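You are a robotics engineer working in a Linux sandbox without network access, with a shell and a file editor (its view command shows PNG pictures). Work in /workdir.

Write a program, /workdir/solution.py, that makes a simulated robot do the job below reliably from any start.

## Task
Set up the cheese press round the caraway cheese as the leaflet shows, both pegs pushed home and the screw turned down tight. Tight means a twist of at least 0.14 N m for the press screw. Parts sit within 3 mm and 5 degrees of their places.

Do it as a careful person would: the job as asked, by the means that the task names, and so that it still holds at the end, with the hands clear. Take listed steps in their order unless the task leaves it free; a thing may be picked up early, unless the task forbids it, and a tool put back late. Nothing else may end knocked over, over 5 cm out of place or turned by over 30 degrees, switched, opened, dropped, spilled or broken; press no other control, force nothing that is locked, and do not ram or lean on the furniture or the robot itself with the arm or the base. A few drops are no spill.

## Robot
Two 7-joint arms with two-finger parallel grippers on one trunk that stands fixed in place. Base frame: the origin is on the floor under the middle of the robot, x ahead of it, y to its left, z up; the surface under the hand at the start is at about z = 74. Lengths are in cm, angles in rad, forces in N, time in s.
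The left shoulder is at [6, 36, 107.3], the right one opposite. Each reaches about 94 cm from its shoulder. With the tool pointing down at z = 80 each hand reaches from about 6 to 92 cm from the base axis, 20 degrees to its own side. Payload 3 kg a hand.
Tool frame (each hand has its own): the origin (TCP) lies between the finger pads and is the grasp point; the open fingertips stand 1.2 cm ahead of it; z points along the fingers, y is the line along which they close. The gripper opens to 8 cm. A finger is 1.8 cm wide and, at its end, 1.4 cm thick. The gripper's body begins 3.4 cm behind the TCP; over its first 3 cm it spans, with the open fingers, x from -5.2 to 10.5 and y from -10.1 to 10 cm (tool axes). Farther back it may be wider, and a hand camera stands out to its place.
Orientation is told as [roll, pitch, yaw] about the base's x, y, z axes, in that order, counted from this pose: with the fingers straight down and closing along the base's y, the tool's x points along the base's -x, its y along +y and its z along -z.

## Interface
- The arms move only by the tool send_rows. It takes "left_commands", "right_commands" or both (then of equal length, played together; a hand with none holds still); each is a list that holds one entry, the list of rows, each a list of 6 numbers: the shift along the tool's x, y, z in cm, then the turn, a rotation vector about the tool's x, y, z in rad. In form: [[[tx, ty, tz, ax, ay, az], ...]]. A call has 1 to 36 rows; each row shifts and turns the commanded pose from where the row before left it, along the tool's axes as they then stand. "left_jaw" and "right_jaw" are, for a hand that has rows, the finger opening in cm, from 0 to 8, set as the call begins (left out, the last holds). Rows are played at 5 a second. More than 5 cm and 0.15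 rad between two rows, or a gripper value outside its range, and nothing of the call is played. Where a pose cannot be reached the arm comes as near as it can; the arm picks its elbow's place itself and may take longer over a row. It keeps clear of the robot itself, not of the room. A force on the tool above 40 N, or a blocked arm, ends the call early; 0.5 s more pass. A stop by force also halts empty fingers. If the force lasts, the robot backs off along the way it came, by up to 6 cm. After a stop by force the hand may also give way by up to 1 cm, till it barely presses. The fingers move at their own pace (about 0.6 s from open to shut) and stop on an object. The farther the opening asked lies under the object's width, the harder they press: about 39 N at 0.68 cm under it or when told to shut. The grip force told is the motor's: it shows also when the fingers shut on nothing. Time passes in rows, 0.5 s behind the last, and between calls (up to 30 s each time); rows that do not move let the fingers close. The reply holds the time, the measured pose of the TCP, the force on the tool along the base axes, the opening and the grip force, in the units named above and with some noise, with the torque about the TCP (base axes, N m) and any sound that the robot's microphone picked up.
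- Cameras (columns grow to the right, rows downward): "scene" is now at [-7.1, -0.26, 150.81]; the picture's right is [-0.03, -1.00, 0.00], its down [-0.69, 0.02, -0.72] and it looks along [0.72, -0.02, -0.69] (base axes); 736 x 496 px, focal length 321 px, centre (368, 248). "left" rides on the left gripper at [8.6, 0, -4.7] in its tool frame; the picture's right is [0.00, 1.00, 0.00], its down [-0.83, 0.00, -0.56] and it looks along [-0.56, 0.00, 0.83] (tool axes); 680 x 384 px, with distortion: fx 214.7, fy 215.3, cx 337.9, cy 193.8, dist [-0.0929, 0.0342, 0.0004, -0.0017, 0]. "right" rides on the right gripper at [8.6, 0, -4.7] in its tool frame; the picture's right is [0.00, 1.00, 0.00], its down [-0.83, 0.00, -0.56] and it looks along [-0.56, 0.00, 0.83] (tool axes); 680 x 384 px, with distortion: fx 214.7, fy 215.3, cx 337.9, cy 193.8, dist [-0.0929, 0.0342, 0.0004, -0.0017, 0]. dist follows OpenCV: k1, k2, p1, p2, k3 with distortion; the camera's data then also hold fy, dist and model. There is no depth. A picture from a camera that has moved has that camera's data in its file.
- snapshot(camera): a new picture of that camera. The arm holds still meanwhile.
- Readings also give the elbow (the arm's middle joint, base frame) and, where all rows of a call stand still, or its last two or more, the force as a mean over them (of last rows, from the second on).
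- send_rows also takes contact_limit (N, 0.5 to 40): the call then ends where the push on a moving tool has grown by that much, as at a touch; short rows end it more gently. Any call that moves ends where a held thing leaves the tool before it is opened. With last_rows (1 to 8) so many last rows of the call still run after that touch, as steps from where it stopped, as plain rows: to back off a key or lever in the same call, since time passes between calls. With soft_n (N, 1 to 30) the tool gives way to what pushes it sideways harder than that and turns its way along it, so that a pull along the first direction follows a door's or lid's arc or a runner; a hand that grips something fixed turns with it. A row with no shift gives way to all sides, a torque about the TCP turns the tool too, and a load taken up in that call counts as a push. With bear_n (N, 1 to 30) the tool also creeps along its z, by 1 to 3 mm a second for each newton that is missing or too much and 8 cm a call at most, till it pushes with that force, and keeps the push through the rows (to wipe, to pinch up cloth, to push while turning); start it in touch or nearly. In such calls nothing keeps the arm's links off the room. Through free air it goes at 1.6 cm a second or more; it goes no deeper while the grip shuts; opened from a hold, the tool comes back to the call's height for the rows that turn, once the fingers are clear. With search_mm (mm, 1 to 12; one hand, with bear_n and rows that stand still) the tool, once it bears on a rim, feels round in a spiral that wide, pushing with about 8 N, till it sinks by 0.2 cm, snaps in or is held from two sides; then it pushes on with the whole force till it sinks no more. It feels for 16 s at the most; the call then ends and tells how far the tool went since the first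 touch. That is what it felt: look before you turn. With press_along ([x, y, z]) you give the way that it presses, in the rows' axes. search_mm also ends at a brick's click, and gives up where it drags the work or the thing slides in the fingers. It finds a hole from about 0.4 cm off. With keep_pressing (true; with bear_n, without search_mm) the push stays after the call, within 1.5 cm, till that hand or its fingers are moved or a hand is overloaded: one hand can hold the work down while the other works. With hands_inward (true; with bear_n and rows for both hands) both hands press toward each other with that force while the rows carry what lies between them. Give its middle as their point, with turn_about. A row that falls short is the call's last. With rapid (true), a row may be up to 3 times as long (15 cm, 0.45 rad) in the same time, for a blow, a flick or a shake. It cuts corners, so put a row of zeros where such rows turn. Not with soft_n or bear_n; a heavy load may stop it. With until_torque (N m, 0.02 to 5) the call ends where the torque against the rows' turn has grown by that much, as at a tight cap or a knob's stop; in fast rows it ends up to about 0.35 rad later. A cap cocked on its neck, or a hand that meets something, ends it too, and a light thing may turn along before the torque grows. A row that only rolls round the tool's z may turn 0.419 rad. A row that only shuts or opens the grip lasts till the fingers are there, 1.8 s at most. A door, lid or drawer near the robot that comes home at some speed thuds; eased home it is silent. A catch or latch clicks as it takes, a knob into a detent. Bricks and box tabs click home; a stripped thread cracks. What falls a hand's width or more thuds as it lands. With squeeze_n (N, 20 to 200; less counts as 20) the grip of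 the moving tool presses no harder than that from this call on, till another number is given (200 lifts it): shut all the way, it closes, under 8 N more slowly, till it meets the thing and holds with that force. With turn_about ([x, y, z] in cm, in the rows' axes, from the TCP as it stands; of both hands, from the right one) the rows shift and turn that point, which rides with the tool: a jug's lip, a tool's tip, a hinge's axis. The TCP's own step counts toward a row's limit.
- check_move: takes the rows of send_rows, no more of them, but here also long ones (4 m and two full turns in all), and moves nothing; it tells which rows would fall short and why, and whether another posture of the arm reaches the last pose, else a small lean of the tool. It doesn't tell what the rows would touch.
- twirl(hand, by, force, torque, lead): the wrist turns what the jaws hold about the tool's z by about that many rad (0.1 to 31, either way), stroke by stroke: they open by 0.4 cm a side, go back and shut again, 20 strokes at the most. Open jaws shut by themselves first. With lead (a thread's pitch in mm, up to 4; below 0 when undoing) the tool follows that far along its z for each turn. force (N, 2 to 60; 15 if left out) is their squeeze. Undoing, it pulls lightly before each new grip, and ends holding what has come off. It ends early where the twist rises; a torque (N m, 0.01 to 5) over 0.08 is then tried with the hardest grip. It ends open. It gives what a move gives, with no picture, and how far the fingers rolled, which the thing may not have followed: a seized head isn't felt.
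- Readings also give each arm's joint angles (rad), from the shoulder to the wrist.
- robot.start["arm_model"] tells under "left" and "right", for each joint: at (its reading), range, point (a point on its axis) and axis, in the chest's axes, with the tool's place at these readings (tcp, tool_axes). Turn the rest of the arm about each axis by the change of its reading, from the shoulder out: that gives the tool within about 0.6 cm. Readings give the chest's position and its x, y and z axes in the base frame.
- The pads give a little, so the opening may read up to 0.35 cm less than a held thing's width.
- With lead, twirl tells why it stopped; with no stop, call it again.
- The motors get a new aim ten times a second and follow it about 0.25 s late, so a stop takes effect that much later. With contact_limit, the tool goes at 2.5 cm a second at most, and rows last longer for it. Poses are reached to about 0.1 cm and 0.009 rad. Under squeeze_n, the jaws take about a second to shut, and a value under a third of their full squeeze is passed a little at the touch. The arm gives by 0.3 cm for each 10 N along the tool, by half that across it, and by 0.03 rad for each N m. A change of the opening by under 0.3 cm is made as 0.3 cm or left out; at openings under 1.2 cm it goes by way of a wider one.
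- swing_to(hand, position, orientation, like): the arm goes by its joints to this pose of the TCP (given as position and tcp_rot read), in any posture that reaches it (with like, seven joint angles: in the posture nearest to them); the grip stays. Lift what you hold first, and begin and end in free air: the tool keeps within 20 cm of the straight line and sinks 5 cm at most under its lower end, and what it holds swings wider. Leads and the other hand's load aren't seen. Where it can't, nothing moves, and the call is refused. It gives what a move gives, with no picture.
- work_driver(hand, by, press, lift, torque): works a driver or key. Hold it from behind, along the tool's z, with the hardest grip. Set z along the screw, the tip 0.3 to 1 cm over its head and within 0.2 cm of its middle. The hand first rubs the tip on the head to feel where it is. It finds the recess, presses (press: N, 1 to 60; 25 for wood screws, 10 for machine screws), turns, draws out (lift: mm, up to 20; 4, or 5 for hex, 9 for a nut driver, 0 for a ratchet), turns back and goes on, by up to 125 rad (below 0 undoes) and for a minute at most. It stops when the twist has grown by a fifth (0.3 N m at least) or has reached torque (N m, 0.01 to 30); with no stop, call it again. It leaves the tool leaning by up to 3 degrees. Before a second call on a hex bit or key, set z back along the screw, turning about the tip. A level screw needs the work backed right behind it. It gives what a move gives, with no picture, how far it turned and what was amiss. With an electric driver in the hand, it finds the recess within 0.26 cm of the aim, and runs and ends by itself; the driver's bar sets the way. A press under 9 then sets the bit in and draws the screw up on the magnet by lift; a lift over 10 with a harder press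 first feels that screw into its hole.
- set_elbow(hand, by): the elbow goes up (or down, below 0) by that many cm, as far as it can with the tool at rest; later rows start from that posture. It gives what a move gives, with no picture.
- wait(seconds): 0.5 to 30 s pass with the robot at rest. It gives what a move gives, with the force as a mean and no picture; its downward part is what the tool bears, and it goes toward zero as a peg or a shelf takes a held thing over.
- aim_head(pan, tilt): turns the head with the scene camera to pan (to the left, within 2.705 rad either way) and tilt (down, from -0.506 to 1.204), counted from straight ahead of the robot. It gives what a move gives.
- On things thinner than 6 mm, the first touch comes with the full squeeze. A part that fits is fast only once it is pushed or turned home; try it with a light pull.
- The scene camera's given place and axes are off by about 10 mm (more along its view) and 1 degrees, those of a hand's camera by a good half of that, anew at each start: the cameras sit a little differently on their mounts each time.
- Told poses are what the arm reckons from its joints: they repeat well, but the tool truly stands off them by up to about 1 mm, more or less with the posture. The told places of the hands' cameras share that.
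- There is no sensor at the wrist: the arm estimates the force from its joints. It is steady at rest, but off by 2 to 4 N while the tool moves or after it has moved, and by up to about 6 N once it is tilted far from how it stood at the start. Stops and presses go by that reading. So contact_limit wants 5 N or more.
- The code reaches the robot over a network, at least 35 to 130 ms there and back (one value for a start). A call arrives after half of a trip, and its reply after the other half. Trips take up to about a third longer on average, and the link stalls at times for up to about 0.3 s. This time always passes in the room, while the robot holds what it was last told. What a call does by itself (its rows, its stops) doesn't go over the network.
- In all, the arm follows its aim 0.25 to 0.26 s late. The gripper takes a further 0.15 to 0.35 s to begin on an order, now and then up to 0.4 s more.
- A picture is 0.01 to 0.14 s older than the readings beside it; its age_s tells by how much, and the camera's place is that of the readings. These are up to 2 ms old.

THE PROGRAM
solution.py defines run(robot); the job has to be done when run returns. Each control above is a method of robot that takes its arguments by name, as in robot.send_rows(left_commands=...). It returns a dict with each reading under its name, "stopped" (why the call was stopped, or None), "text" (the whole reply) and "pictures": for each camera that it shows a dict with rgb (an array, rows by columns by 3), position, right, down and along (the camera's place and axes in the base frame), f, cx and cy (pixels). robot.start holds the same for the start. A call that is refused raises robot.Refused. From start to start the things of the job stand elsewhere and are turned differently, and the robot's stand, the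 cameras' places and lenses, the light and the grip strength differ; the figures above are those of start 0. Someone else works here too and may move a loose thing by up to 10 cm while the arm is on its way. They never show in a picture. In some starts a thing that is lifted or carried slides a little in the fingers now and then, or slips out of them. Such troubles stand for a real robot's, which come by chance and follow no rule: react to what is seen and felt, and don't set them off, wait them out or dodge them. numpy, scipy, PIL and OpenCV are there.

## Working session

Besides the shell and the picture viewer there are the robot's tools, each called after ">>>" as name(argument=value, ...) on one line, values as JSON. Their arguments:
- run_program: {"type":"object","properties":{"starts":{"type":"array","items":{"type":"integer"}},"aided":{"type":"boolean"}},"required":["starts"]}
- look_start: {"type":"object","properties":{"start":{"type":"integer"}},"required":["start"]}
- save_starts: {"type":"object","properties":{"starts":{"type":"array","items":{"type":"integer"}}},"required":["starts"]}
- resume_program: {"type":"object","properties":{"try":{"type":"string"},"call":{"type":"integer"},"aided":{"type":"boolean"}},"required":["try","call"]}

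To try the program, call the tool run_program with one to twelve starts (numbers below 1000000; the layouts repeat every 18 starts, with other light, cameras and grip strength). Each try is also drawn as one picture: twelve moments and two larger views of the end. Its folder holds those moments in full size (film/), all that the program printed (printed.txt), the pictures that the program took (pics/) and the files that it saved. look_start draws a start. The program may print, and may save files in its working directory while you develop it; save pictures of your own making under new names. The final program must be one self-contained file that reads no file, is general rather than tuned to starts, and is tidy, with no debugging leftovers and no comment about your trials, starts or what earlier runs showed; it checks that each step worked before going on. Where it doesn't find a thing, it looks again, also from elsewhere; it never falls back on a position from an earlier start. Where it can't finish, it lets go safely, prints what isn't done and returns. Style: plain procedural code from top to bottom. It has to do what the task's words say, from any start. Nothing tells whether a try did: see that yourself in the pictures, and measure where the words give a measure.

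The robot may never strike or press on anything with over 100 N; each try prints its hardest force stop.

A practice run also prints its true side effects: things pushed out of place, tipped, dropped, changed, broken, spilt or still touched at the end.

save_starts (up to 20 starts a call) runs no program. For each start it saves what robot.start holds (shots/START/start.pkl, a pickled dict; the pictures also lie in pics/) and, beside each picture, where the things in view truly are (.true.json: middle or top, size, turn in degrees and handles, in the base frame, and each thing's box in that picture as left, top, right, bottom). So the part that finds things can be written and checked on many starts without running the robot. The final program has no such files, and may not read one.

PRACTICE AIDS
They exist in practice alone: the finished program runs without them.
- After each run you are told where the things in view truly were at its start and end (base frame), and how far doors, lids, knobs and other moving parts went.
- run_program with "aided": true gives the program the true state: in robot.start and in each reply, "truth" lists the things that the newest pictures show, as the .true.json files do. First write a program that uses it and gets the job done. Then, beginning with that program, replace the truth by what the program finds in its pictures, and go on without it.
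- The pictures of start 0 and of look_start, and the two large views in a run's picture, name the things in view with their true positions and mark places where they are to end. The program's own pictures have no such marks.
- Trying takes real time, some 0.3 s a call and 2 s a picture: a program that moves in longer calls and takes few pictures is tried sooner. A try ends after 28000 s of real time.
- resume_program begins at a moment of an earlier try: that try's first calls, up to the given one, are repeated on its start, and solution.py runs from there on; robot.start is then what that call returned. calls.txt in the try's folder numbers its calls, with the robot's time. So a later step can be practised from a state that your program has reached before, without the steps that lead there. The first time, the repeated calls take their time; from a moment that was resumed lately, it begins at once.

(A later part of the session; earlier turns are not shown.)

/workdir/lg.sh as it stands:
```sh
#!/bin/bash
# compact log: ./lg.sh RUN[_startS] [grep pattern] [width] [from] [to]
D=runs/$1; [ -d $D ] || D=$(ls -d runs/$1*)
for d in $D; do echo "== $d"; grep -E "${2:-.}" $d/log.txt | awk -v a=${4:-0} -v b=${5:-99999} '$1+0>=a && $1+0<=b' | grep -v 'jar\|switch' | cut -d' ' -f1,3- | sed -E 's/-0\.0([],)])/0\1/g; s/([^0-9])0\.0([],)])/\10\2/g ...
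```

>>> run_program(starts=[1,3,6,14,16,18,20,25], aided=true)

```text
start 1: the program ran to its end; ended at 717 s after 395 calls; force stops 0; side effects: none; picture: runs/025_start1/film.png
truly, at the start (base frame, cm): whey cup middle [74.1, -35.4, 76.2], turned 100.0 degrees; drain board middle [61.4, 24.5, 76.6], turned -90.0 degrees; press post middle [78.0, -15.5, 81.7], turned -90.0 degrees; press post middle [78.0, -22.0, 81.7], turned -90.0 degrees; caraway cheese middle [70.0, -18.0, 76.9], turned -90.0 degrees; pressing board middle [78.5, 24.5, 76.6], turned -90.0 degrees; press crossbar middle [71.0, 24.5, 76.9], turned -90.0 degrees; press peg middle [60.5, -16.0, 76.8], turned -90.0 degrees; press peg middle [60.5, -23.0, 76.8], turned -90.0 degrees; press screw middle [78.0, -29.0, 77.8], turned 0.0 degrees; cheese press base middle [66.9, 1.0, 78.2], turned -90.0 degrees; dark work board middle [69.0, 1.0, 75.9], turned -90.0 degrees; cheese press leaflet middle [96.8, -11.0, 87.3], turned -89.0 degrees
truly, at the end (base frame, cm): whey cup middle [63.5, 1.0, 78.3], turned -180.0 degrees; drain board middle [69.0, 1.0, 81.0], turned -90.0 degrees; press post middle [70.2, 8.9, 84.3], turned -90.0 degrees; press post middle [70.1, -7.1, 84.3], turned -90.0 degrees; caraway cheese middle [70.1, 0.8, 83.3], turned -89.0 degrees; pressing board middle [70.2, 1.0, 85.6], turned -91.0 degrees; press crossbar middle [70.2, 0.9, 87.9], turned -91.0 degrees; press peg middle [69.8, 8.9, 89.2], turned -91.0 degrees; press peg middle [69.4, -7.1, 89.2], turned -91.0 degrees; press screw middle [70.2, 0.9, 88.8], turned 90.0 degrees
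The press is set up and tight.

start 3: the program ran to its end; ended at 1326 s after 776 calls; force stops 0; side effects: none; picture: runs/025_start3/film.png
truly, at the start (base frame, cm): whey cup middle [65.0, -18.0, 76.7], turned -90.0 degrees; drain board middle [56.4, 34.5, 76.6], turned -90.0 degrees; press post middle [73.0, -5.5, 81.7], turned -90.0 degrees; press post middle [73.0, -12.0, 81.7], turned -90.0 degrees; caraway cheese middle [65.0, -8.0, 76.9], turned -90.0 degrees; pressing board middle [73.5, 34.5, 76.6], turned -90.0 degrees; press crossbar middle [66.0, 34.5, 76.9], turned -90.0 degrees; press peg middle [55.5, -6.0, 76.8], turned -90.0 degrees; press peg middle [55.5, -13.0, 76.8], turned -90.0 degrees; press screw middle [75.0, -24.5, 76.4], turned -3.0 degrees; cheese press base middle [61.9, 11.0, 78.2], turned -90.0 degrees; dark work board middle [64.0, 11.0, 75.9], turned -90.0 degrees
truly, at the end (base frame, cm): whey cup middle [58.4, 11.0, 78.3], turned -122.0 degrees; drain board middle [64.0, 11.0, 81.0], turned -89.0 degrees; press post middle [65.2, 19.0, 84.3], turned -90.0 degrees; press post middle [65.2, 2.9, 84.3], turned -90.0 degrees; caraway cheese middle [64.8, 10.9, 83.3], turned -95.0 degrees; pressing board middle [65.2, 10.9, 85.6], turned -90.0 degrees; press crossbar middle [65.2, 10.9, 87.9], turned -90.0 degrees; press peg middle [64.7, 2.9, 89.2], turned -90.0 degrees; press peg middle [64.7, 18.9, 89.2], turned -89.0 degrees; press screw middle [65.2, 10.9, 88.8], turned 91.0 degrees; cheese press base middle [62.0, 11.0, 78.2], turned -90.0 degrees
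truly, parts that move: work kitchen light switch turns from 0 (shut) to 14 (open) degrees: 14 at the start, 14 to 14 on the way, 14 at the end; hall light switch turns from 0 (shut) to 14 (open) degrees: 14 at the start, 14 to 14 on the way, 14 at the end
post: the left hand fell short
post: the left hand fell short
post: the left hand fell short
Not done: pressing board not in place.

start 6: the program ran to its end; ended at 868 s after 458 calls; force stops 0; side effects: none; picture: runs/025_start6/film.png
truly, at the start (base frame, cm): whey cup middle [75.0, -28.0, 76.7], turned -90.0 degrees; drain board middle [66.4, 24.5, 76.6], turned -90.0 degrees; press post middle [83.0, -15.5, 81.7], turned -90.0 degrees; press post middle [83.0, -22.0, 81.7], turned -90.0 degrees; caraway cheese middle [75.0, -18.0, 76.9], turned -90.0 degrees; pressing board middle [83.5, 24.5, 76.6], turned -90.0 degrees; press crossbar middle [76.0, 24.5, 76.9], turned -90.0 degrees; press peg middle [65.5, -16.0, 76.8], turned -90.0 degrees; press peg middle [65.5, -23.0, 76.8], turned -90.0 degrees; press screw middle [85.3, -36.1, 75.3], turned 55.0 degrees; cheese press base middle [71.9, 1.0, 78.2], turned -90.0 degrees; dark work board middle [74.0, 1.0, 75.9], turned -90.0 degrees
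truly, at the end (base frame, cm): whey cup middle [68.3, 1.0, 78.3], turned -125.0 degrees; drain board middle [74.1, 1.1, 81.0], turned -90.0 degrees; press post middle [75.2, 8.9, 84.3], turned -90.0 degrees; press post middle [75.0, -7.1, 84.3], turned -90.0 degrees; caraway cheese middle [75.0, 0.7, 83.3], turned -91.0 degrees; pressing board middle [75.2, 1.0, 85.6], turned -91.0 degrees; press crossbar middle [75.1, 0.9, 87.9], turned -91.0 degrees; press peg middle [74.8, 9.0, 89.2], turned -92.0 degrees; press peg middle [74.5, -7.0, 89.2], turned -92.0 degrees; press screw middle [75.1, 0.9, 88.8], turned 88.0 degrees
The press is set up and tight.

start 14: the program crashed; ended at 806 s after 409 calls; force stops 0; side effects: press screw is still touched; picture: runs/025_start14/film.png
truly, at the start (base frame, cm): whey cup middle [67.2, -38.0, 75.5], turned -105.0 degrees; drain board middle [56.4, 24.5, 76.6], turned -90.0 degrees; press post middle [73.0, -15.5, 81.7], turned -90.0 degrees; press post middle [73.0, -22.0, 81.7], turned -90.0 degrees; caraway cheese middle [65.0, -18.0, 76.9], turned -90.0 degrees; pressing board middle [73.5, 24.5, 76.6], turned -90.0 degrees; press crossbar middle [66.0, 24.5, 76.9], turned -90.0 degrees; press peg middle [55.5, -16.0, 76.8], turned -90.0 degrees; press peg middle [55.5, -23.0, 76.8], turned -90.0 degrees; press screw middle [65.2, -28.0, 76.5], turned -107.0 degrees; cheese press base middle [61.9, 1.0, 78.2], turned -90.0 degrees; dark work board middle [64.0, 1.0, 75.9], turned -90.0 degrees; cheese press leaflet middle [90.9, -17.1, 87.3], turned -89.0 degrees
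truly, at the end (base frame, cm): whey cup middle [58.3, 1.1, 78.3], turned -171.0 degrees; drain board middle [64.0, 1.1, 81.0], turned -90.0 degrees; press post middle [73.1, 6.5, 89.6], turned -159.0 degrees; press post middle [58.3, 0.8, 87.7], turned -159.0 degrees; caraway cheese middle [65.0, 0.8, 83.3], turned -90.0 degrees; pressing board middle [65.6, 4.2, 85.9], turned -157.0 degrees; press crossbar middle [65.7, 2.7, 92.2], turned -159.0 degrees; press peg middle [73.0, 5.4, 94.4], turned -154.0 degrees; press peg middle [58.2, -0.2, 92.6], turned -154.0 degrees; press screw middle [65.8, 2.0, 94.2], turned -95.0 degrees; cheese press base middle [61.9, 1.0, 78.2], turned -90.0 degrees; dark work board middle [64.0, 1.0, 75.9], turned -90.0 degrees; cheese press leaflet middle [90.9, -17.1, 87.3], turned -89.0 degrees
truly, parts that move: hall light switch turns from 0 (shut) to 14 (open) degrees: 14 at the start, 14 to 14 on the way, 14 at the end; work kitchen light switch turns from 0 (shut) to 14 (open) degrees: 14 at the start, 14 to 14 on the way, 14 at the end
screw: the fingers met something on their way to the screw
screw: the fingers met something on their way to the screw
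screw: the fingers met something on their way to the screw
screw: the fingers met something on their way to the screw
Traceback (most recent call last):
  File "solution.py", line 1523, in run
    try: _run(robot)
         ~~~~^^^^^^^
  File "solution.py", line 1443, in run
    complete(step)
    ~~~~~~~~^^^^^^
  File "solution.py", line 1303, in complete
    if advance(step):
       ~~~~~~~^^^^^^
  File "solution.py", line 1285, in advance
    hand = push_home(step) if near_seat(step, 0.5 if step.name == "peg" else 0.3, 0.15) else carry_over(step)
                                                                                             ~~~~~~~~~~^^^^^^
  File "solution.py", line 1266, in carry_over
    insert(hold, carry.goal, carry.way_out)
    ~~~~~~^^^^^^^^^^^^^^^^^^^^^^^^^^^^^^^^^
  File "solution.py", line 1082, in insert
    T = line_up(hold, goal, way_out)
  File "solution.py", line 1061, in line_up
    view = measure_hold(hold)
  File "solution.py", line 1491, in g
    r = f(*a, **k)
  File "solution.py", line 1044, in measure_hold
    while (other := best_of([fitted(slide @ best.pose) for slide in SLIDES])).support > best.support + 0.04:
                             ~~~~~~^^^^^^^^^^^^^^^^^^^
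  File "solution.py", line 1040, in fitted
    T = fit_pose(kind.shape, view.tool @ start, [view], others, HELD_SPREAD, [(6, 4), (2, 3), (0, 2)], centre=inv(start))
  File "solution.py", line 421, in fit_pose
    g = stiffness * np.concatenate([untwist(inv(a) @ b) for a, b in zip(prior, now)])
                                    ~~~~~~~^^^^^^^^^^^^
  File "solution.py", line 52, in untwist
    return np.r_[T[:3, 3], Rotation.from_matrix(T[:3, :3]).as_rotvec()]
                           ~~~~~~~~~~~~~~~~~~~~^^^^^^^^^^^
  File "scipy/spatial/transform/_rotation.pyx", line 1143, in scipy.spatial.transform._rotation.Rotation.from_matrix
ValueError: Non-positive determinant (left-handed or null coordinate frame) in rotation matrix 0: [[ 7.85183250e+22  1.49610630e+21 -1.60411186e+23]
 [ 1.49610630e+21  2.86894675e+19 -3.04335847e+21]
 [-1.60411186e+23 -3.04335847e+21  3.28665448e+23]].

start 16: the program ran to its end; ended at 959 s after 519 calls; force stops 0; side effects: none; picture: runs/025_start16/film.png
truly, at the start (base frame, cm): whey cup middle [70.0, -23.0, 76.7], turned -90.0 degrees; drain board middle [61.4, 29.5, 76.6], turned -90.0 degrees; press post middle [78.0, -10.5, 81.7], turned -90.0 degrees; press post middle [78.0, -17.0, 81.7], turned -90.0 degrees; caraway cheese middle [70.0, -13.0, 76.9], turned -90.0 degrees; pressing board middle [78.5, 29.5, 76.6], turned -90.0 degrees; press crossbar middle [71.0, 29.5, 76.9], turned -90.0 degrees; press peg middle [60.5, -11.0, 76.8], turned -90.0 degrees; press peg middle [60.5, -18.0, 76.8], turned -90.0 degrees; press screw middle [76.0, -29.7, 76.1], turned 35.0 degrees; cheese press base middle [66.9, 6.0, 78.2], turned -90.0 degrees; dark work board middle [69.0, 6.0, 75.9], turned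 -90.0 degrees
truly, at the end (base frame, cm): whey cup middle [63.4, 6.0, 78.3], turned -133.0 degrees; drain board middle [69.1, 6.0, 81.0], turned -90.0 degrees; press post middle [70.2, 13.9, 84.3], turned -90.0 degrees; press post middle [70.1, -2.1, 84.3], turned -90.0 degrees; caraway cheese middle [70.2, 6.0, 83.3], turned -90.0 degrees; pressing board middle [70.2, 6.0, 85.6], turned -91.0 degrees; press crossbar middle [70.1, 5.9, 87.9], turned -91.0 degrees; press peg middle [69.6, 13.9, 89.2], turned -90.0 degrees; press peg middle [69.5, -2.1, 89.2], turned -92.0 degrees; press screw middle [70.1, 5.9, 88.8], turned 89.0 degrees
The press is set up and tight.

start 18: the program ran to its end; ended at 1480 s after 829 calls; force stops 0; side effects: none; picture: runs/025_start18/film.png
truly, at the start (base frame, cm): whey cup middle [65.0, -28.0, 76.7], turned -90.0 degrees; drain board middle [56.4, 24.5, 76.6], turned -90.0 degrees; press post middle [73.0, -15.5, 81.7], turned -90.0 degrees; press post middle [73.0, -22.0, 81.7], turned -90.0 degrees; caraway cheese middle [65.0, -18.0, 76.9], turned -90.0 degrees; pressing board middle [73.5, 24.5, 76.6], turned -90.0 degrees; press crossbar middle [66.0, 24.5, 76.9], turned -90.0 degrees; press peg middle [55.5, -16.0, 76.8], turned -90.0 degrees; press peg middle [55.5, -23.0, 76.8], turned -90.0 degrees; press screw middle [75.5, -38.1, 75.3], turned 11.0 degrees; cheese press base middle [61.9, 1.0, 78.2], turned -90.0 degrees; dark work board middle [64.0, 1.0, 75.9], turned -90.0 degrees; cheese press leaflet middle [90.7, -10.6, 87.3], turned -91.0 degrees
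truly, at the end (base frame, cm): whey cup middle [58.3, 0.9, 78.3], turned -146.0 degrees; drain board middle [64.0, 1.0, 81.0], turned -90.0 degrees; press post middle [57.5, 10.2, 78.0], turned 113.0 degrees; press post middle [76.8, 2.5, 77.6], turned -70.0 degrees; caraway cheese middle [62.8, 1.7, 83.3], turned -99.0 degrees; pressing board middle [73.7, 9.8, 78.0], turned -76.0 degrees; press crossbar middle [77.2, 11.1, 77.3], turned -69.0 degrees; press peg middle [56.5, -11.9, 75.8], turned 159.0 degrees; press peg middle [81.5, 4.1, 76.8], turned -75.0 degrees
truly, parts that move: work kitchen light switch turns from 0 (shut) to 14 (open) degrees: 14 at the start, 14 to 14 on the way, 14 at the end; hall light switch turns from 0 (shut) to 14 (open) degrees: 14 at the start, 14 to 14 on the way, 14 at the end
screw: the fingers did not close on the screw
screw: the right hand fell short
screw: the right hand fell short
screw: the right hand fell short
screw: the right hand fell short
screw: the right hand fell short
Giving up: the screw could not be fitted.
Not done: post not in place, post not in place, pressing board not in place, crossbar not in place, peg not in place, peg not in place, screw not in place, screw not tight.

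start 20: the program ran to its end; ended at 768 s after 421 calls; force stops 0; side effects: none; picture: runs/025_start20/film.png
truly, at the start (base frame, cm): whey cup middle [73.3, -25.8, 76.1], turned -7.0 degrees; drain board middle [61.4, 34.5, 76.6], turned -90.0 degrees; press post middle [78.0, -5.5, 81.7], turned -90.0 degrees; press post middle [78.0, -12.0, 81.7], turned -90.0 degrees; caraway cheese middle [70.0, -8.0, 76.9], turned -90.0 degrees; pressing board middle [78.5, 34.5, 76.6], turned -90.0 degrees; press crossbar middle [71.0, 34.5, 76.9], turned -90.0 degrees; press peg middle [60.5, -6.0, 76.8], turned -90.0 degrees; press peg middle [60.5, -13.0, 76.8], turned -90.0 degrees; press screw middle [80.7, -17.2, 77.8], turned 137.0 degrees; cheese press base middle [66.9, 11.0, 78.2], turned -90.0 degrees; dark work board middle [69.0, 11.0, 75.9], turned -90.0 degrees
truly, at the end (base frame, cm): whey cup middle [63.5, 11.0, 78.3], turned 72.0 degrees; drain board middle [69.0, 11.0, 81.0], turned -90.0 degrees; press post middle [70.2, 18.9, 84.3], turned -90.0 degrees; press post middle [70.1, 2.9, 84.3], turned -90.0 degrees; caraway cheese middle [70.0, 10.9, 83.3], turned -90.0 degrees; pressing board middle [70.2, 11.0, 85.6], turned -91.0 degrees; press crossbar middle [70.2, 10.9, 87.9], turned -91.0 degrees; press peg middle [69.7, 18.9, 89.2], turned -91.0 degrees; press peg middle [69.6, 2.8, 89.2], turned -89.0 degrees; press screw middle [70.2, 10.9, 88.8], turned -90.0 degrees
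truly, parts that move: hall light switch turns from 0 (shut) to 14 (open) degrees: 14 at the start, 14 to 14 on the way, 14 at the end
The press is set up and tight.

start 25: the program ran to its end; ended at 1869 s after 1101 calls; force stops 0; side effects: none; picture: runs/025_start25/film.png
truly, at the start (base frame, cm): whey cup middle [65.0, -13.0, 76.7], turned -90.0 degrees; drain board middle [56.4, 39.5, 76.6], turned -90.0 degrees; press post middle [73.0, -0.5, 81.7], turned -90.0 degrees; press post middle [73.0, -7.0, 81.7], turned -90.0 degrees; caraway cheese middle [65.0, -3.0, 76.9], turned -90.0 degrees; pressing board middle [73.5, 39.5, 76.6], turned -90.0 degrees; press crossbar middle [66.0, 39.5, 76.9], turned -90.0 degrees; press peg middle [55.5, -1.0, 76.8], turned -90.0 degrees; press peg middle [55.5, -8.0, 76.8], turned -90.0 degrees; press screw middle [72.1, -21.4, 75.3], turned -4.0 degrees; cheese press base middle [61.9, 16.0, 78.2], turned -90.0 degrees; dark work board middle [64.0, 16.0, 75.9], turned -90.0 degrees
truly, at the end (base frame, cm): whey cup middle [58.2, 15.9, 78.3], turned -141.0 degrees; drain board middle [64.0, 16.0, 81.0], turned -90.0 degrees; press post middle [30.5, 7.6, 76.1], turned -23.0 degrees; press post middle [45.0, 0.6, 76.4], turned -25.0 degrees; caraway cheese middle [45.5, 19.8, 75.7], turned -91.0 degrees; pressing board middle [39.8, 9.1, 76.9], turned -25.0 degrees; press crossbar middle [36.2, 0.7, 76.3], turned -25.0 degrees; press peg middle [35.2, 6.5, 74.6], turned -80.0 degrees; press screw middle [35.4, -1.2, 76.5], turned -33.0 degrees; cheese press base middle [61.9, 16.0, 78.2], turned -90.0 degrees; dark work board middle [64.0, 16.0, 75.9], turned -90.0 degrees
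truly, parts that move: work kitchen light switch turns from 0 (shut) to 14 (open) degrees: 14 at the start, 14 to 14 on the way, 14 at the end; hall light switch turns from 0 (shut) to 14 (open) degrees: 14 at the start, 14 to 14 on the way, 14 at the end
cheese: the fingers met something on their way to the cheese
screw: the left hand fell short
screw: the left hand fell short
screw: the left hand fell short
screw: the left hand fell short
screw: the left hand fell short
screw: the left hand fell short
screw: the left hand fell short
screw: the left hand was stopped: stopped in row 6 (left hand): the force on the tool changed by as much as was asked; the commanded pose now lies on the row's line, as far along as the tool got
```

```bash
cd /workdir
for s in 1 3 6 16 20; do tail -1 runs/025_start$s/log.txt; done | tr '\n' ';'; echo; for s in 1 6 20 3; do a=$(grep 'PLAN cheese' runs/025_start$s/log.txt | tail -1| cut -d' ' -f1); ./lg.sh 025_start$s 'PLAN cheese|cheese|held|drift|push|inspect' 100 $a $((a+24)) | grep -v 'pres' | head -11; done
```

```text
395 716s end 1323 s real;776 1326s end 2042 s real;458 868s end 1617 s real;519 959s end 1693 s real;421 768s end 1379 s real;
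== runs/025_start1
116 inspect pos[.04,.03,.01]
116 PLAN cheese [('right',2.7,4.4,20)]
123 truth caraway cheese [-.02,-19.01,5.81] (-90.0,0)
123 held .99 [-.15,.01,.16,0,.03,0]
127 truth caraway cheese [-.02,-.01,9.41] (-90.0,1)
127 held .93 [-.06,0,.03,0,.01,0]
127 drift [0,-.02,-.02] [0,.001,0]
128 push short -.19 [.01,.04,-.19] [0,0,1.0]
133 truth caraway cheese [.08,-.11,8.21] (-90.0,0)
137 inspect che[.13,.09,.02]
== runs/025_start6
162 inspect che[.28,.03,.02]
162 PLAN cheese [('left',6.8,4.4,20)]
164 drift [.06,.03,-.06] [0,.001,.001]
167 push short .06 [-.03,-.03,.06] [0,0,2.0]
176 inspect che[.24,.04,.02]
183 held .98 [-.01,-.02,-.04,0,-.01,0]
== runs/025_start20
140 found cheese [-24.22,-8.1,.55] [0,.01,1.0]
140 PLAN cheese [('left',2.9,4.4,20)]
146 truth caraway cheese [-24.16,-7.94,4.45] (180.0,0)
146 held .98 [-.06,.02,.17,0,.02,0]
151 truth caraway cheese [.04,.06,9.25] (-89.0,1)
151 held .98 [-.07,.02,.1,0,0,0]
151 drift [-.06,-.1,-.03] [-.001,.001,-.002]
152 push short -.26 [.02,.08,-.26] [1.0,0,-2.0]
157 truth caraway cheese [-.06,.06,8.05] (-89.0,0)
161 inspect che[.07,.06,.02]
== runs/025_start3
263 inspect pos[.08,.13,.01]
263 PLAN cheese [('right',3.9,5.0,10)]
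270 truth caraway cheese [-.05,-18.86,5.56] (-90.0,0)
270 held .97 [-.16,-.04,.21,0,-.04,0]
274 truth caraway cheese [-.25,-.36,8.96] (-90.0,2)
274 held .86 [0,-.01,.04,0,-.01,0]
274 drift [.02,.16,-.02] [0,.001,-.002]
276 truth caraway cheese [-.15,-.06,9.06] (-90.0,2)
276 held .87 [-.02,-.01,0,0,0,0]
276 drift [.06,.22,.03] [0,.001,-.002]
```

```bash
cd /workdir && ./lg.sh 025_start3 'RECOV|PLAN post|PLAN peg|PLAN scr|wind|leave|inspect.*scr|truth cara' 220 | head -40
```

```text
== runs/025_start3
113 RECOVER the left hand fell short
147 RECOVER the left hand fell short
180 RECOVER the left hand fell short
217 PLAN post [('left',1.2,1.74,20)]
242 PLAN post [('right',1.2,1.74,10)]
270 truth caraway cheese [-.05,-18.86,5.56] (-90.0,0)
274 truth caraway cheese [-.25,-.36,8.96] (-90.0,2)
276 truth caraway cheese [-.15,-.06,9.06] (-90.0,2)
281 truth caraway cheese [.05,-.06,7.96] (-90.0,0)
335 PLAN peg [('left',1.2,1.39,0)]
388 PLAN peg [('right',1.3,1.39,0)]
412 truth caraway cheese [.25,-.06,8.06] (-90.0,1)
418 truth caraway cheese [-.35,-.06,7.96] (-96.0,0)
456 PLAN peg [('right',2.5,1.39,0)]
490 PLAN screw [('right',1.5,1.4,17),('right',4.8,5.0,50)]
516 PLAN screw [('right',4.9,5.0,50)]
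537 inspect scr[.03,-.05,.01]
619 wind left 13 .04 .5
628 inspect peg?[.06,.08,.01] peg[.06,.18,.02] scr[.02,.02,.01]
661 PLAN peg [('left',2.7,1.39,0)]
709 PLAN peg [('left',4.0,1.39,30)]
762 leave .012
773 inspect cup[.05,.07,.0] dra[.11,.12,.02] pos[.06,.06,.01] pos[.04,.09,.01] che[.15,-.07,.05] pre[.21,.37,.04] cro[.11,.08,.01] peg[.06,-.01,.01] peg[.03,-.0,.0] scr[.03,.04,.01]
```

```bash
cd /workdir && wc -l src/* && cat src/10_geom.py src/15_robot.py
```

```text
  167 src/10_geom.py
   14 src/15_robot.py
   44 src/20_models.py
   83 src/25_parts.py
  132 src/30_vision.py
  162 src/35_search.py
  120 src/40_motion.py
  108 src/45_plan.py
  152 src/50_look.py
  148 src/60_handle.py
  181 src/70_job.py
  117 src/80_screw.py
   25 src/90_run.py
  110 src/old_10_geom.txt
   88 src/old_30_vision.txt
   38 src/proto_motion.py
 1689 total
"""Sets up the cheese press: finds the parts with the hand cameras and fits them in the leaflet's order."""
from contextlib import suppress
from itertools import product

import cv2
import numpy as np
from scipy.ndimage import map_coordinates
from scipy.spatial import ConvexHull
from scipy.spatial.transform import Rotation


class Record:
    def __init__(self, **fields):
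        self.__dict__.update(fields)


class Mishap(Exception):
    """Something went otherwise than planned; it can be tried again."""


class Stuck(Exception):
    """The job can't be finished."""


# ---------------------------------------------------------------- poses (4 x 4, cm)

X, Y, Z = np.eye(3)
norm = np.linalg.norm


def frame(t=(0, 0, 0), R=None):
    T = np.eye(4)
    T[:3, 3] = t
    if R is not None:
        T[:3, :3] = R
    return T


def shift(x=0.0, y=0.0, z=0.0):
    return frame((x, y, z))


def turn(axis, angle):
    return frame(R=Rotation.from_rotvec(np.asarray(axis, float) * angle).as_matrix())


def twist(d):
    return frame(d[:3], Rotation.from_rotvec(d[3:]).as_matrix())


def untwist(T):
    return np.r_[T[:3, 3], Rotation.from_matrix(T[:3, :3]).as_rotvec()]


def inv(T):
    return frame(-T[:3, :3].T @ T[:3, 3], T[:3, :3].T)


def place(T, points):
    return np.asarray(points, float) @ T[:3, :3].T + T[:3, 3]


def unit(v):
    return v / np.maximum(norm(v, axis=-1, keepdims=True), 1e-9)


def dot(a, b):
    return (a * b).sum(-1)


def angle_between(a, b):
    return float(np.arccos(np.clip(unit(a) @ unit(b), -1, 1)))


def heading(v):
    return float(np.arctan2(v[1], v[0]))


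def wrap(angle):
    return (angle + np.pi) % (2 * np.pi) - np.pi


# ---------------------------------------------------------------- shapes


def box(x0, x1, y0, y1, z0, z1):
    return np.array([[x, y, z] for x in (x0, x1) for y in (y0, y1) for z in (z0, z1)], float)


def circle(radius, z, x=0.0, y=0.0, sides=24):
    a = np.arange(sides) * 2 * np.pi / sides
    return np.c_[x + radius * np.cos(a), y + radius * np.sin(a), np.full(sides, z)]


def oblong(half_x, half_y, z, x=0.0, y=0.0):
    return np.array([[x + a * half_x, y + b * half_y, z] for a, b in ((1, 1), (-1, 1), (-1, -1), (1, -1))])


def prism(outline, half_y):
    return np.array([[x, y, z] for x, z in outline for y in (-half_y, half_y)])


def lathe(profile, x=0.0, y=0.0):
    return np.vstack([circle(r, z, x, y) for r, z in profile])


def thinned(points, spacing):
    return points[np.unique(np.round(points / spacing), axis=0, return_index=True)[1]]


def make_shape(solids, rims=(), spacing=0.2):
    """A body of convex solids, with its edges sampled. Rims are further edges, each (loop, face normal)."""
    edges, planes = [], []
    for corners in solids:
        hull = ConvexHull(corners)
        planes.append(np.unique(hull.equations.round(5), axis=0))
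        for i, neighbours in enumerate(hull.neighbors):
            for k, j in enumerate(neighbours):
                n1, n2 = hull.equations[i, :3], hull.equations[j, :3]
                if j > i and n1 @ n2 < 0.9999:
                    edges.append((*corners[np.delete(hull.simplices[i], k)], n1, n2, n1 @ n2 < 0.6))
    for loop, normal in rims:
        edges += [(a, b, normal, normal, True) for a, b in zip(loop, np.roll(loop, 1, 0))]
    samples = []
    for a, b, n1, n2, sharp in edges:
        count = max(1, int(norm(b - a) / spacing))
        samples += [(a + (b - a) * (i + 0.5) / count, (b - a) / count, n1, n2, sharp) for i in range(count)]
    return shape_of(planes, np.vstack(solids), *map(np.array, zip(*samples)))


def shape_of(planes, corners, points, along, n1, n2, sharp):
    middle = (corners.min(0) + corners.max(0)) / 2
    return Record(planes=planes, corners=corners, points=points, along=along, n1=n1, n2=n2, sharp=sharp, middle=middle,
                  radius=norm(corners - middle, axis=1).max(), probes=thinned(np.vstack([corners, points]), 0.5))


def joined(bodies):
    """One shape of several bodies, each a (shape, pose)."""
    parts = [(place(T, s.corners), place(T, s.points), *(v @ T[:3, :3].T for v in (s.along, s.n1, s.n2)), s.sharp)
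             for s, T in bodies]
    return shape_of([p @ inv(T) for s, T in bodies for p in s.planes], *map(np.concatenate, zip(*parts)))


def distance(shape, points):
    """Signed distance of points, given in the shape's frame; too short rather than too long."""
    return np.min([(points @ p[:, :3].T + p[:, 3]).max(1) for p in shape.planes], axis=0)


def within(points, bodies, margin):
    """Which points lie inside one of the bodies, each a (shape, pose) grown by margin."""
    inside = np.zeros(len(points), bool)
    for shape, T in bodies:
        local = place(inv(T), points)
        near = np.flatnonzero(norm(local - shape.middle, axis=1) < shape.radius + margin)
        inside[near] |= distance(shape, local[near]) < margin
    return inside


def gap(moving, standing, enough=1.5):
    """Least distance between two groups of (shape, pose), told up to enough."""
    for shape, T in moving:
        for other, U in standing:
            there = inv(U) @ T
            if distance(other, place(there, [shape.middle]))[0] - shape.radius < enough:
                enough = min(enough, distance(other, place(there, shape.probes)).min(),
                             distance(shape, place(inv(there), other.probes)).min())
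    return enough


# ---------------------------------------------------------------- the robot

HANDS = ("left", "right")
DOWN = frame(R=np.diag([-1.0, 1.0, -1.0]))
SIDE = {"left": 1, "right": -1}
SHOULDER = {"left": np.array([6, 36, 107.3]), "right": np.array([6, -36, 107.3])}
UPPER_ARM, FOREARM, FOREARM_CRANK, FLANGE, WRIST_OFFSET = 32.65, 39.25, 0.212, 21.0, 8.8
MID_SPIN, HALF_SPIN = {"left": -0.785, "right": 0.785}, 2.86
PARKED = {"left": shift(40, 38, 103) @ DOWN, "right": shift(40, -38, 103) @ DOWN}
MOUNT = shift(8.6, 0, -4.7) @ turn(Y, -0.596) @ turn(Z, np.pi / 2)

arms = Record(robot=None, reading=None, mount={}, balance={})
```

```bash
cd /workdir && cat src/20_models.py src/25_parts.py
```

```text
def rounded(radius, height, edge):
    return [(radius - edge, 0), (radius - 0.3 * edge, 0.3 * edge), (radius, edge), (radius, height - edge),
            (radius - 0.3 * edge, height - 0.3 * edge), (radius - edge, height)]


# Tool frame. A finger's pad lies in y = 0.
FINGER = make_shape([box(-0.95, 0.95, 0, 1.45, -1.0, 1.2),
                     np.vstack([oblong(1.0, 0.7, -0.8, 0, 0.8), oblong(1.2, 1.0, -2.6, 0, 1.7),
                                oblong(1.2, 1.3, -3.5, 0, 1.5)])])
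PALM = make_shape([box(-2.1, 2.1, -10.2, 10.2, -10, -3.4), box(-5.3, -2, -1.9, 1.9, -9.3, -5.3),
                   prism([(7.6, -6.3), (9.8, -5.0), (11.2, -6.9), (8.9, -8.4)], 1.6),
                   prism([(2, -10.5), (2, -9.3), (8, -6.8), (8.5, -7.8)], 0.7),
                   box(-5, 5, -5, 5, -24, -10)], spacing=0.5)

# Each part's frame has its origin at its lower end; the part goes into its seat along -z.
BASE = make_shape([box(-3.6, 3.58, -11, 11, 0, 5.19), box(-9.79, -3.6, -11, 11, 0, 1.56),
                   *[lathe([(0.35, 5.19), (0.35, 5.75), (0.15, 6.0)], 0, y) for y in (5.2, -5.2)]],
                  [(oblong(0.73, 0.96, 5.19, 0, y), Z) for y in (8, -8)]
                  + [(circle(r, 2.08, -6.73), Z) for r in (2.33, 2.77)])
CUP = make_shape([lathe([(2.13, 0), (2.51, 3.03)])])
DRAIN = make_shape([box(-2.89, 2.89, -6.2, 6.2, 0, 1.17), box(-4.98, -2.89, -0.99, 0.99, 0, 0.93)],
                   [(circle(0.46, 1.17, 0, y), Z) for y in (5.2, -5.2)])
POST = make_shape([box(-0.63, 0.63, -0.87, 0.87, 0, 2.5), box(-1.17, 1.17, -1.17, 1.17, 2.5, 9.1),
                   box(-0.63, 0.63, -0.87, 0.87, 9.1, 12.78)],
                  [(circle(0.43, s * 0.63, 0, 11.38)[:, [2, 0, 1]], s * X) for s in (1, -1)])
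CHEESE = make_shape([np.vstack([lathe(rounded(1.3, 3.4, 0.52), s * x, y)
                                for s in (1, -1) for x, y in ((1.55, 3.4), (0.165, -3.4))])])
LID = make_shape([box(-2.89, 2.89, -10.4, 10.4, 0, 1.17)], [(oblong(1.34, 1.34, 1.17, 0, y), Z) for y in (8, -8)])
BAR = make_shape([box(-1.79, 1.79, -10.4, 10.4, 0, 1.77)],
                 [(oblong(0.74, 0.98, 1.77, 0, y), Z) for y in (8, -8)] + [(circle(0.81, 1.77), Z)])
PEG = make_shape([lathe([(0.17, 0), (0.385, 0.5), (0.385, 4.42)]), lathe([(0.695, 4.42), (0.695, 5.85), (0.55, 6)])])
SCREW = make_shape([lathe([(0.45, 0), (0.7, 0.3), (0.7, 2.6)]), lathe([(1.17, 2.6), (1.17, 3.2)]),
                    np.vstack([box(-2.45, 2.45, -0.46, 0.46, 3.44, 4.96), box(-2.21, 2.21, -0.7, 0.7, 3.44, 4.96),
                               box(-2.21, 2.21, -0.46, 0.46, 3.2, 5.2)])])

HOLE, BORE = (0, 0, 11.38), (0, 0, 1.77)

# The work board, its rack and battens, and the table, in the frame of the base that is held on it.
BOARD = make_shape([box(-15, 13, -35, 35, -1.2, 0)], spacing=50)
FIXTURES = make_shape([box(6, 10, -32.5, -14, 0, 2.6), box(-10.8, 4.6, -12, 12, 0, 0.7)], spacing=0.5)
TABLE = make_shape([box(-45, 30, -60, 60, -9, -1.2)], spacing=50)
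LEAFLET = make_shape([np.vstack([oblong(10, 21, 0, 10), oblong(3.3, 21, 26.5, 16.7)])], spacing=0.5)

# Colours as they look when the base's wood is balanced to BASE_COLOUR. The last group is the background.
WOOD, WHITE, RED = range(3)
BASE_COLOUR = np.array([180, 132, 80])
PALETTE = [[(175, 130, 82), (124, 86, 47), (212, 175, 124), (205, 190, 135), (84, 60, 32)],
           [(215, 200, 175), (235, 232, 225), (114, 108, 107), (95, 87, 77)],
           [(138, 81, 66), (135, 66, 46), (90, 40, 28)],
           [(70, 48, 35), (89, 69, 59), (105, 88, 82), (120, 135, 110), (70, 84, 62), (28, 22, 18)]]

SAME = np.eye(4)
HALF_TURN = [SAME, turn(Z, np.pi)]
ALL_ROUND = [turn(Z, a) for a in np.arange(24) * np.pi / 12]
ON_SIDE, UPSIDE_DOWN = turn(X, np.pi / 2), turn(X, np.pi)

# Variants of taking or leaving a part: a turn of the part, a skew of the hand that the closing fingers put right, a cost.
PLAIN = [(SAME, SAME, 0)]
SKEWED = PLAIN + [(SAME, turn(axis, a), 1.0) for axis in (X, Z) for a in (-0.2, 0.2)]
SPUN = PLAIN + [(turn(Z, a), SAME, 1.5) for a in np.arange(1, 6) * np.pi / 6]
PLAYS = (1.6, 1.1, 0.7)
PAD_SPOTS = [(x, z) for x in (0, -0.5, 0.5) for z in (0, 0.45, 0.75)] + [(0, 0.95)]


def about(z, axis, angle):
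    return shift(z=z) @ turn(axis, angle) @ shift(z=-z)


def fingers_at(T, width):
    return [(FINGER, T @ turn(Z, side) @ shift(y=width / 2)) for side in (0, np.pi)]


def hand_at(T, width):
    return [(PALM, T), *fingers_at(T, width)]


def make_grips(shape, sites, most_lean):
    """Tool poses in a part's frame. A site is a point, the axis along which the fingers close, the width and a cost."""
    grips = []
    for point, closing, width, cost in sites:
        outline = np.vstack([place(T, body.corners) for body, T in hand_at(SAME, width + PLAYS[-1])])
        for lean, side, (x, z) in product(np.radians(range(-most_lean, most_lean + 1, 10)), HALF_TURN, PAD_SPOTS):
            T = frame(point, np.c_[np.cross(Z, closing), closing, -Z]) @ turn(Y, lean) @ side @ shift(-x, 0, -z)
            if gap(fingers_at(T, width), [(shape, SAME)]) > -0.15 and gap([(PALM, T)], [(shape, SAME)]) > 0.4:
                grips.append(Record(pose=T, width=width, outline=outline, cost=cost + 0.8 * x ** 2 + z ** 3))
    return grips


def make_kind(shape, colour, sites=(), steady=(SAME,), unsteady=(), turns=(SAME,), likes=(), sway=1.0, patch=None):
    """What there is to know about a sort of part.

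    steady, unsteady: the ways it can lie. turns: turns that leave it the same.
    likes: turns after which it looks much the same. patch: the piece of it that has the colour."""
    patch, rests = patch or shape, [*steady, *unsteady]
    points = np.random.default_rng(0).uniform(patch.corners.min(0) - 1, patch.corners.max(0) + 1, (20000, 3))
    depth = distance(patch, points)
    halo = points[(depth > 0.4) & (depth < 0.9)][:160]
    outward = unit(np.array([distance(patch, halo + 0.01 * e) - distance(patch, halo) for e in (X, Y, Z)]).T)
    return Record(shape=shape, colour=colour, steady=steady, rests=rests, turns=turns, likes=likes, sway=sway,
                  takings=SKEWED if shape.radius < 4.2 else PLAIN, leavings=SPUN if shape is SCREW else PLAIN,
                  grips=make_grips(shape, sites, 170 if unsteady else 40),
                  spread=np.array([1, 1, 1, 0.3 * sway + 0.0005, 0.3 * sway + 0.0005, 0.3]),
                  core=points[depth < -0.1][:80], halo=halo, outward=outward, middle=patch.middle)


KINDS = {
    "base": make_kind(BASE, WOOD, sway=0),
    "leaflet": make_kind(LEAFLET, WHITE, sway=0, patch=make_shape([box(0.2, 1.4, -21, 21, 0, 0.8)])),
    "cup": make_kind(CUP, WHITE, [((0, 0, 2.5), Y, 5.0, 0)], [SAME, turn(X, 1.45)], [SAME, UPSIDE_DOWN], ALL_ROUND,
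                     [about(1.5, axis, a) for axis in (X, Y) for a in (-0.6, 0.6, np.pi)]),
    "drain board": make_kind(DRAIN, WOOD, [((0, y, 1.0), X, 5.78, 0) for y in (-2.5, 2.5)], likes=[turn(Z, np.pi)]),
    "post": make_kind(POST, WOOD, [((0, 0, 11.2), Y, 1.74, 0), ((0, 0, 11.2), X, 1.26, 0.3),
                                   ((0, 0, 7.8), Y, 2.34, 0), ((0, 0, 7.8), X, 2.34, 0)],
                      [ON_SIDE, turn(Y, np.pi / 2)], [SAME], HALF_TURN,
                      [about(5.8, X, np.pi)] + [turn(Z, a * np.pi / 4) for a in (1, 2, 3)]),
    "cheese": make_kind(CHEESE, WHITE, [((0, y, 2.4), X, 4.8 + 0.4 * y, 0.1 * (y - 0.5) ** 2) for y in (0.5, -0.3, -1)]),
    "pressing board": make_kind(LID, WOOD, [((0, 0, 1.0), X, 5.78, 0)], turns=HALF_TURN),
    "crossbar": make_kind(BAR, WOOD, [((0, 0, 1.2), X, 3.58, 0)], turns=HALF_TURN),
    "peg": make_kind(PEG, RED, [((0, 0, 5.3), Y, 1.39, 0)], [turn(X, 1.5)], [ON_SIDE], ALL_ROUND, [about(3, X, np.pi)]),
    "screw": make_kind(SCREW, RED, [((0, 0, 4.3), Y, 1.4, 0), ((0, 0, 4.2), X, 5.0, 0.3),
                                    ((0, 0, 1.4), X, 1.4, 0.5), ((0, 0, 2.2), X, 2.35, 1.0)],
                       [turn(X, 1.8)], [SAME, UPSIDE_DOWN], HALF_TURN),
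}

CELL = 0.45
```

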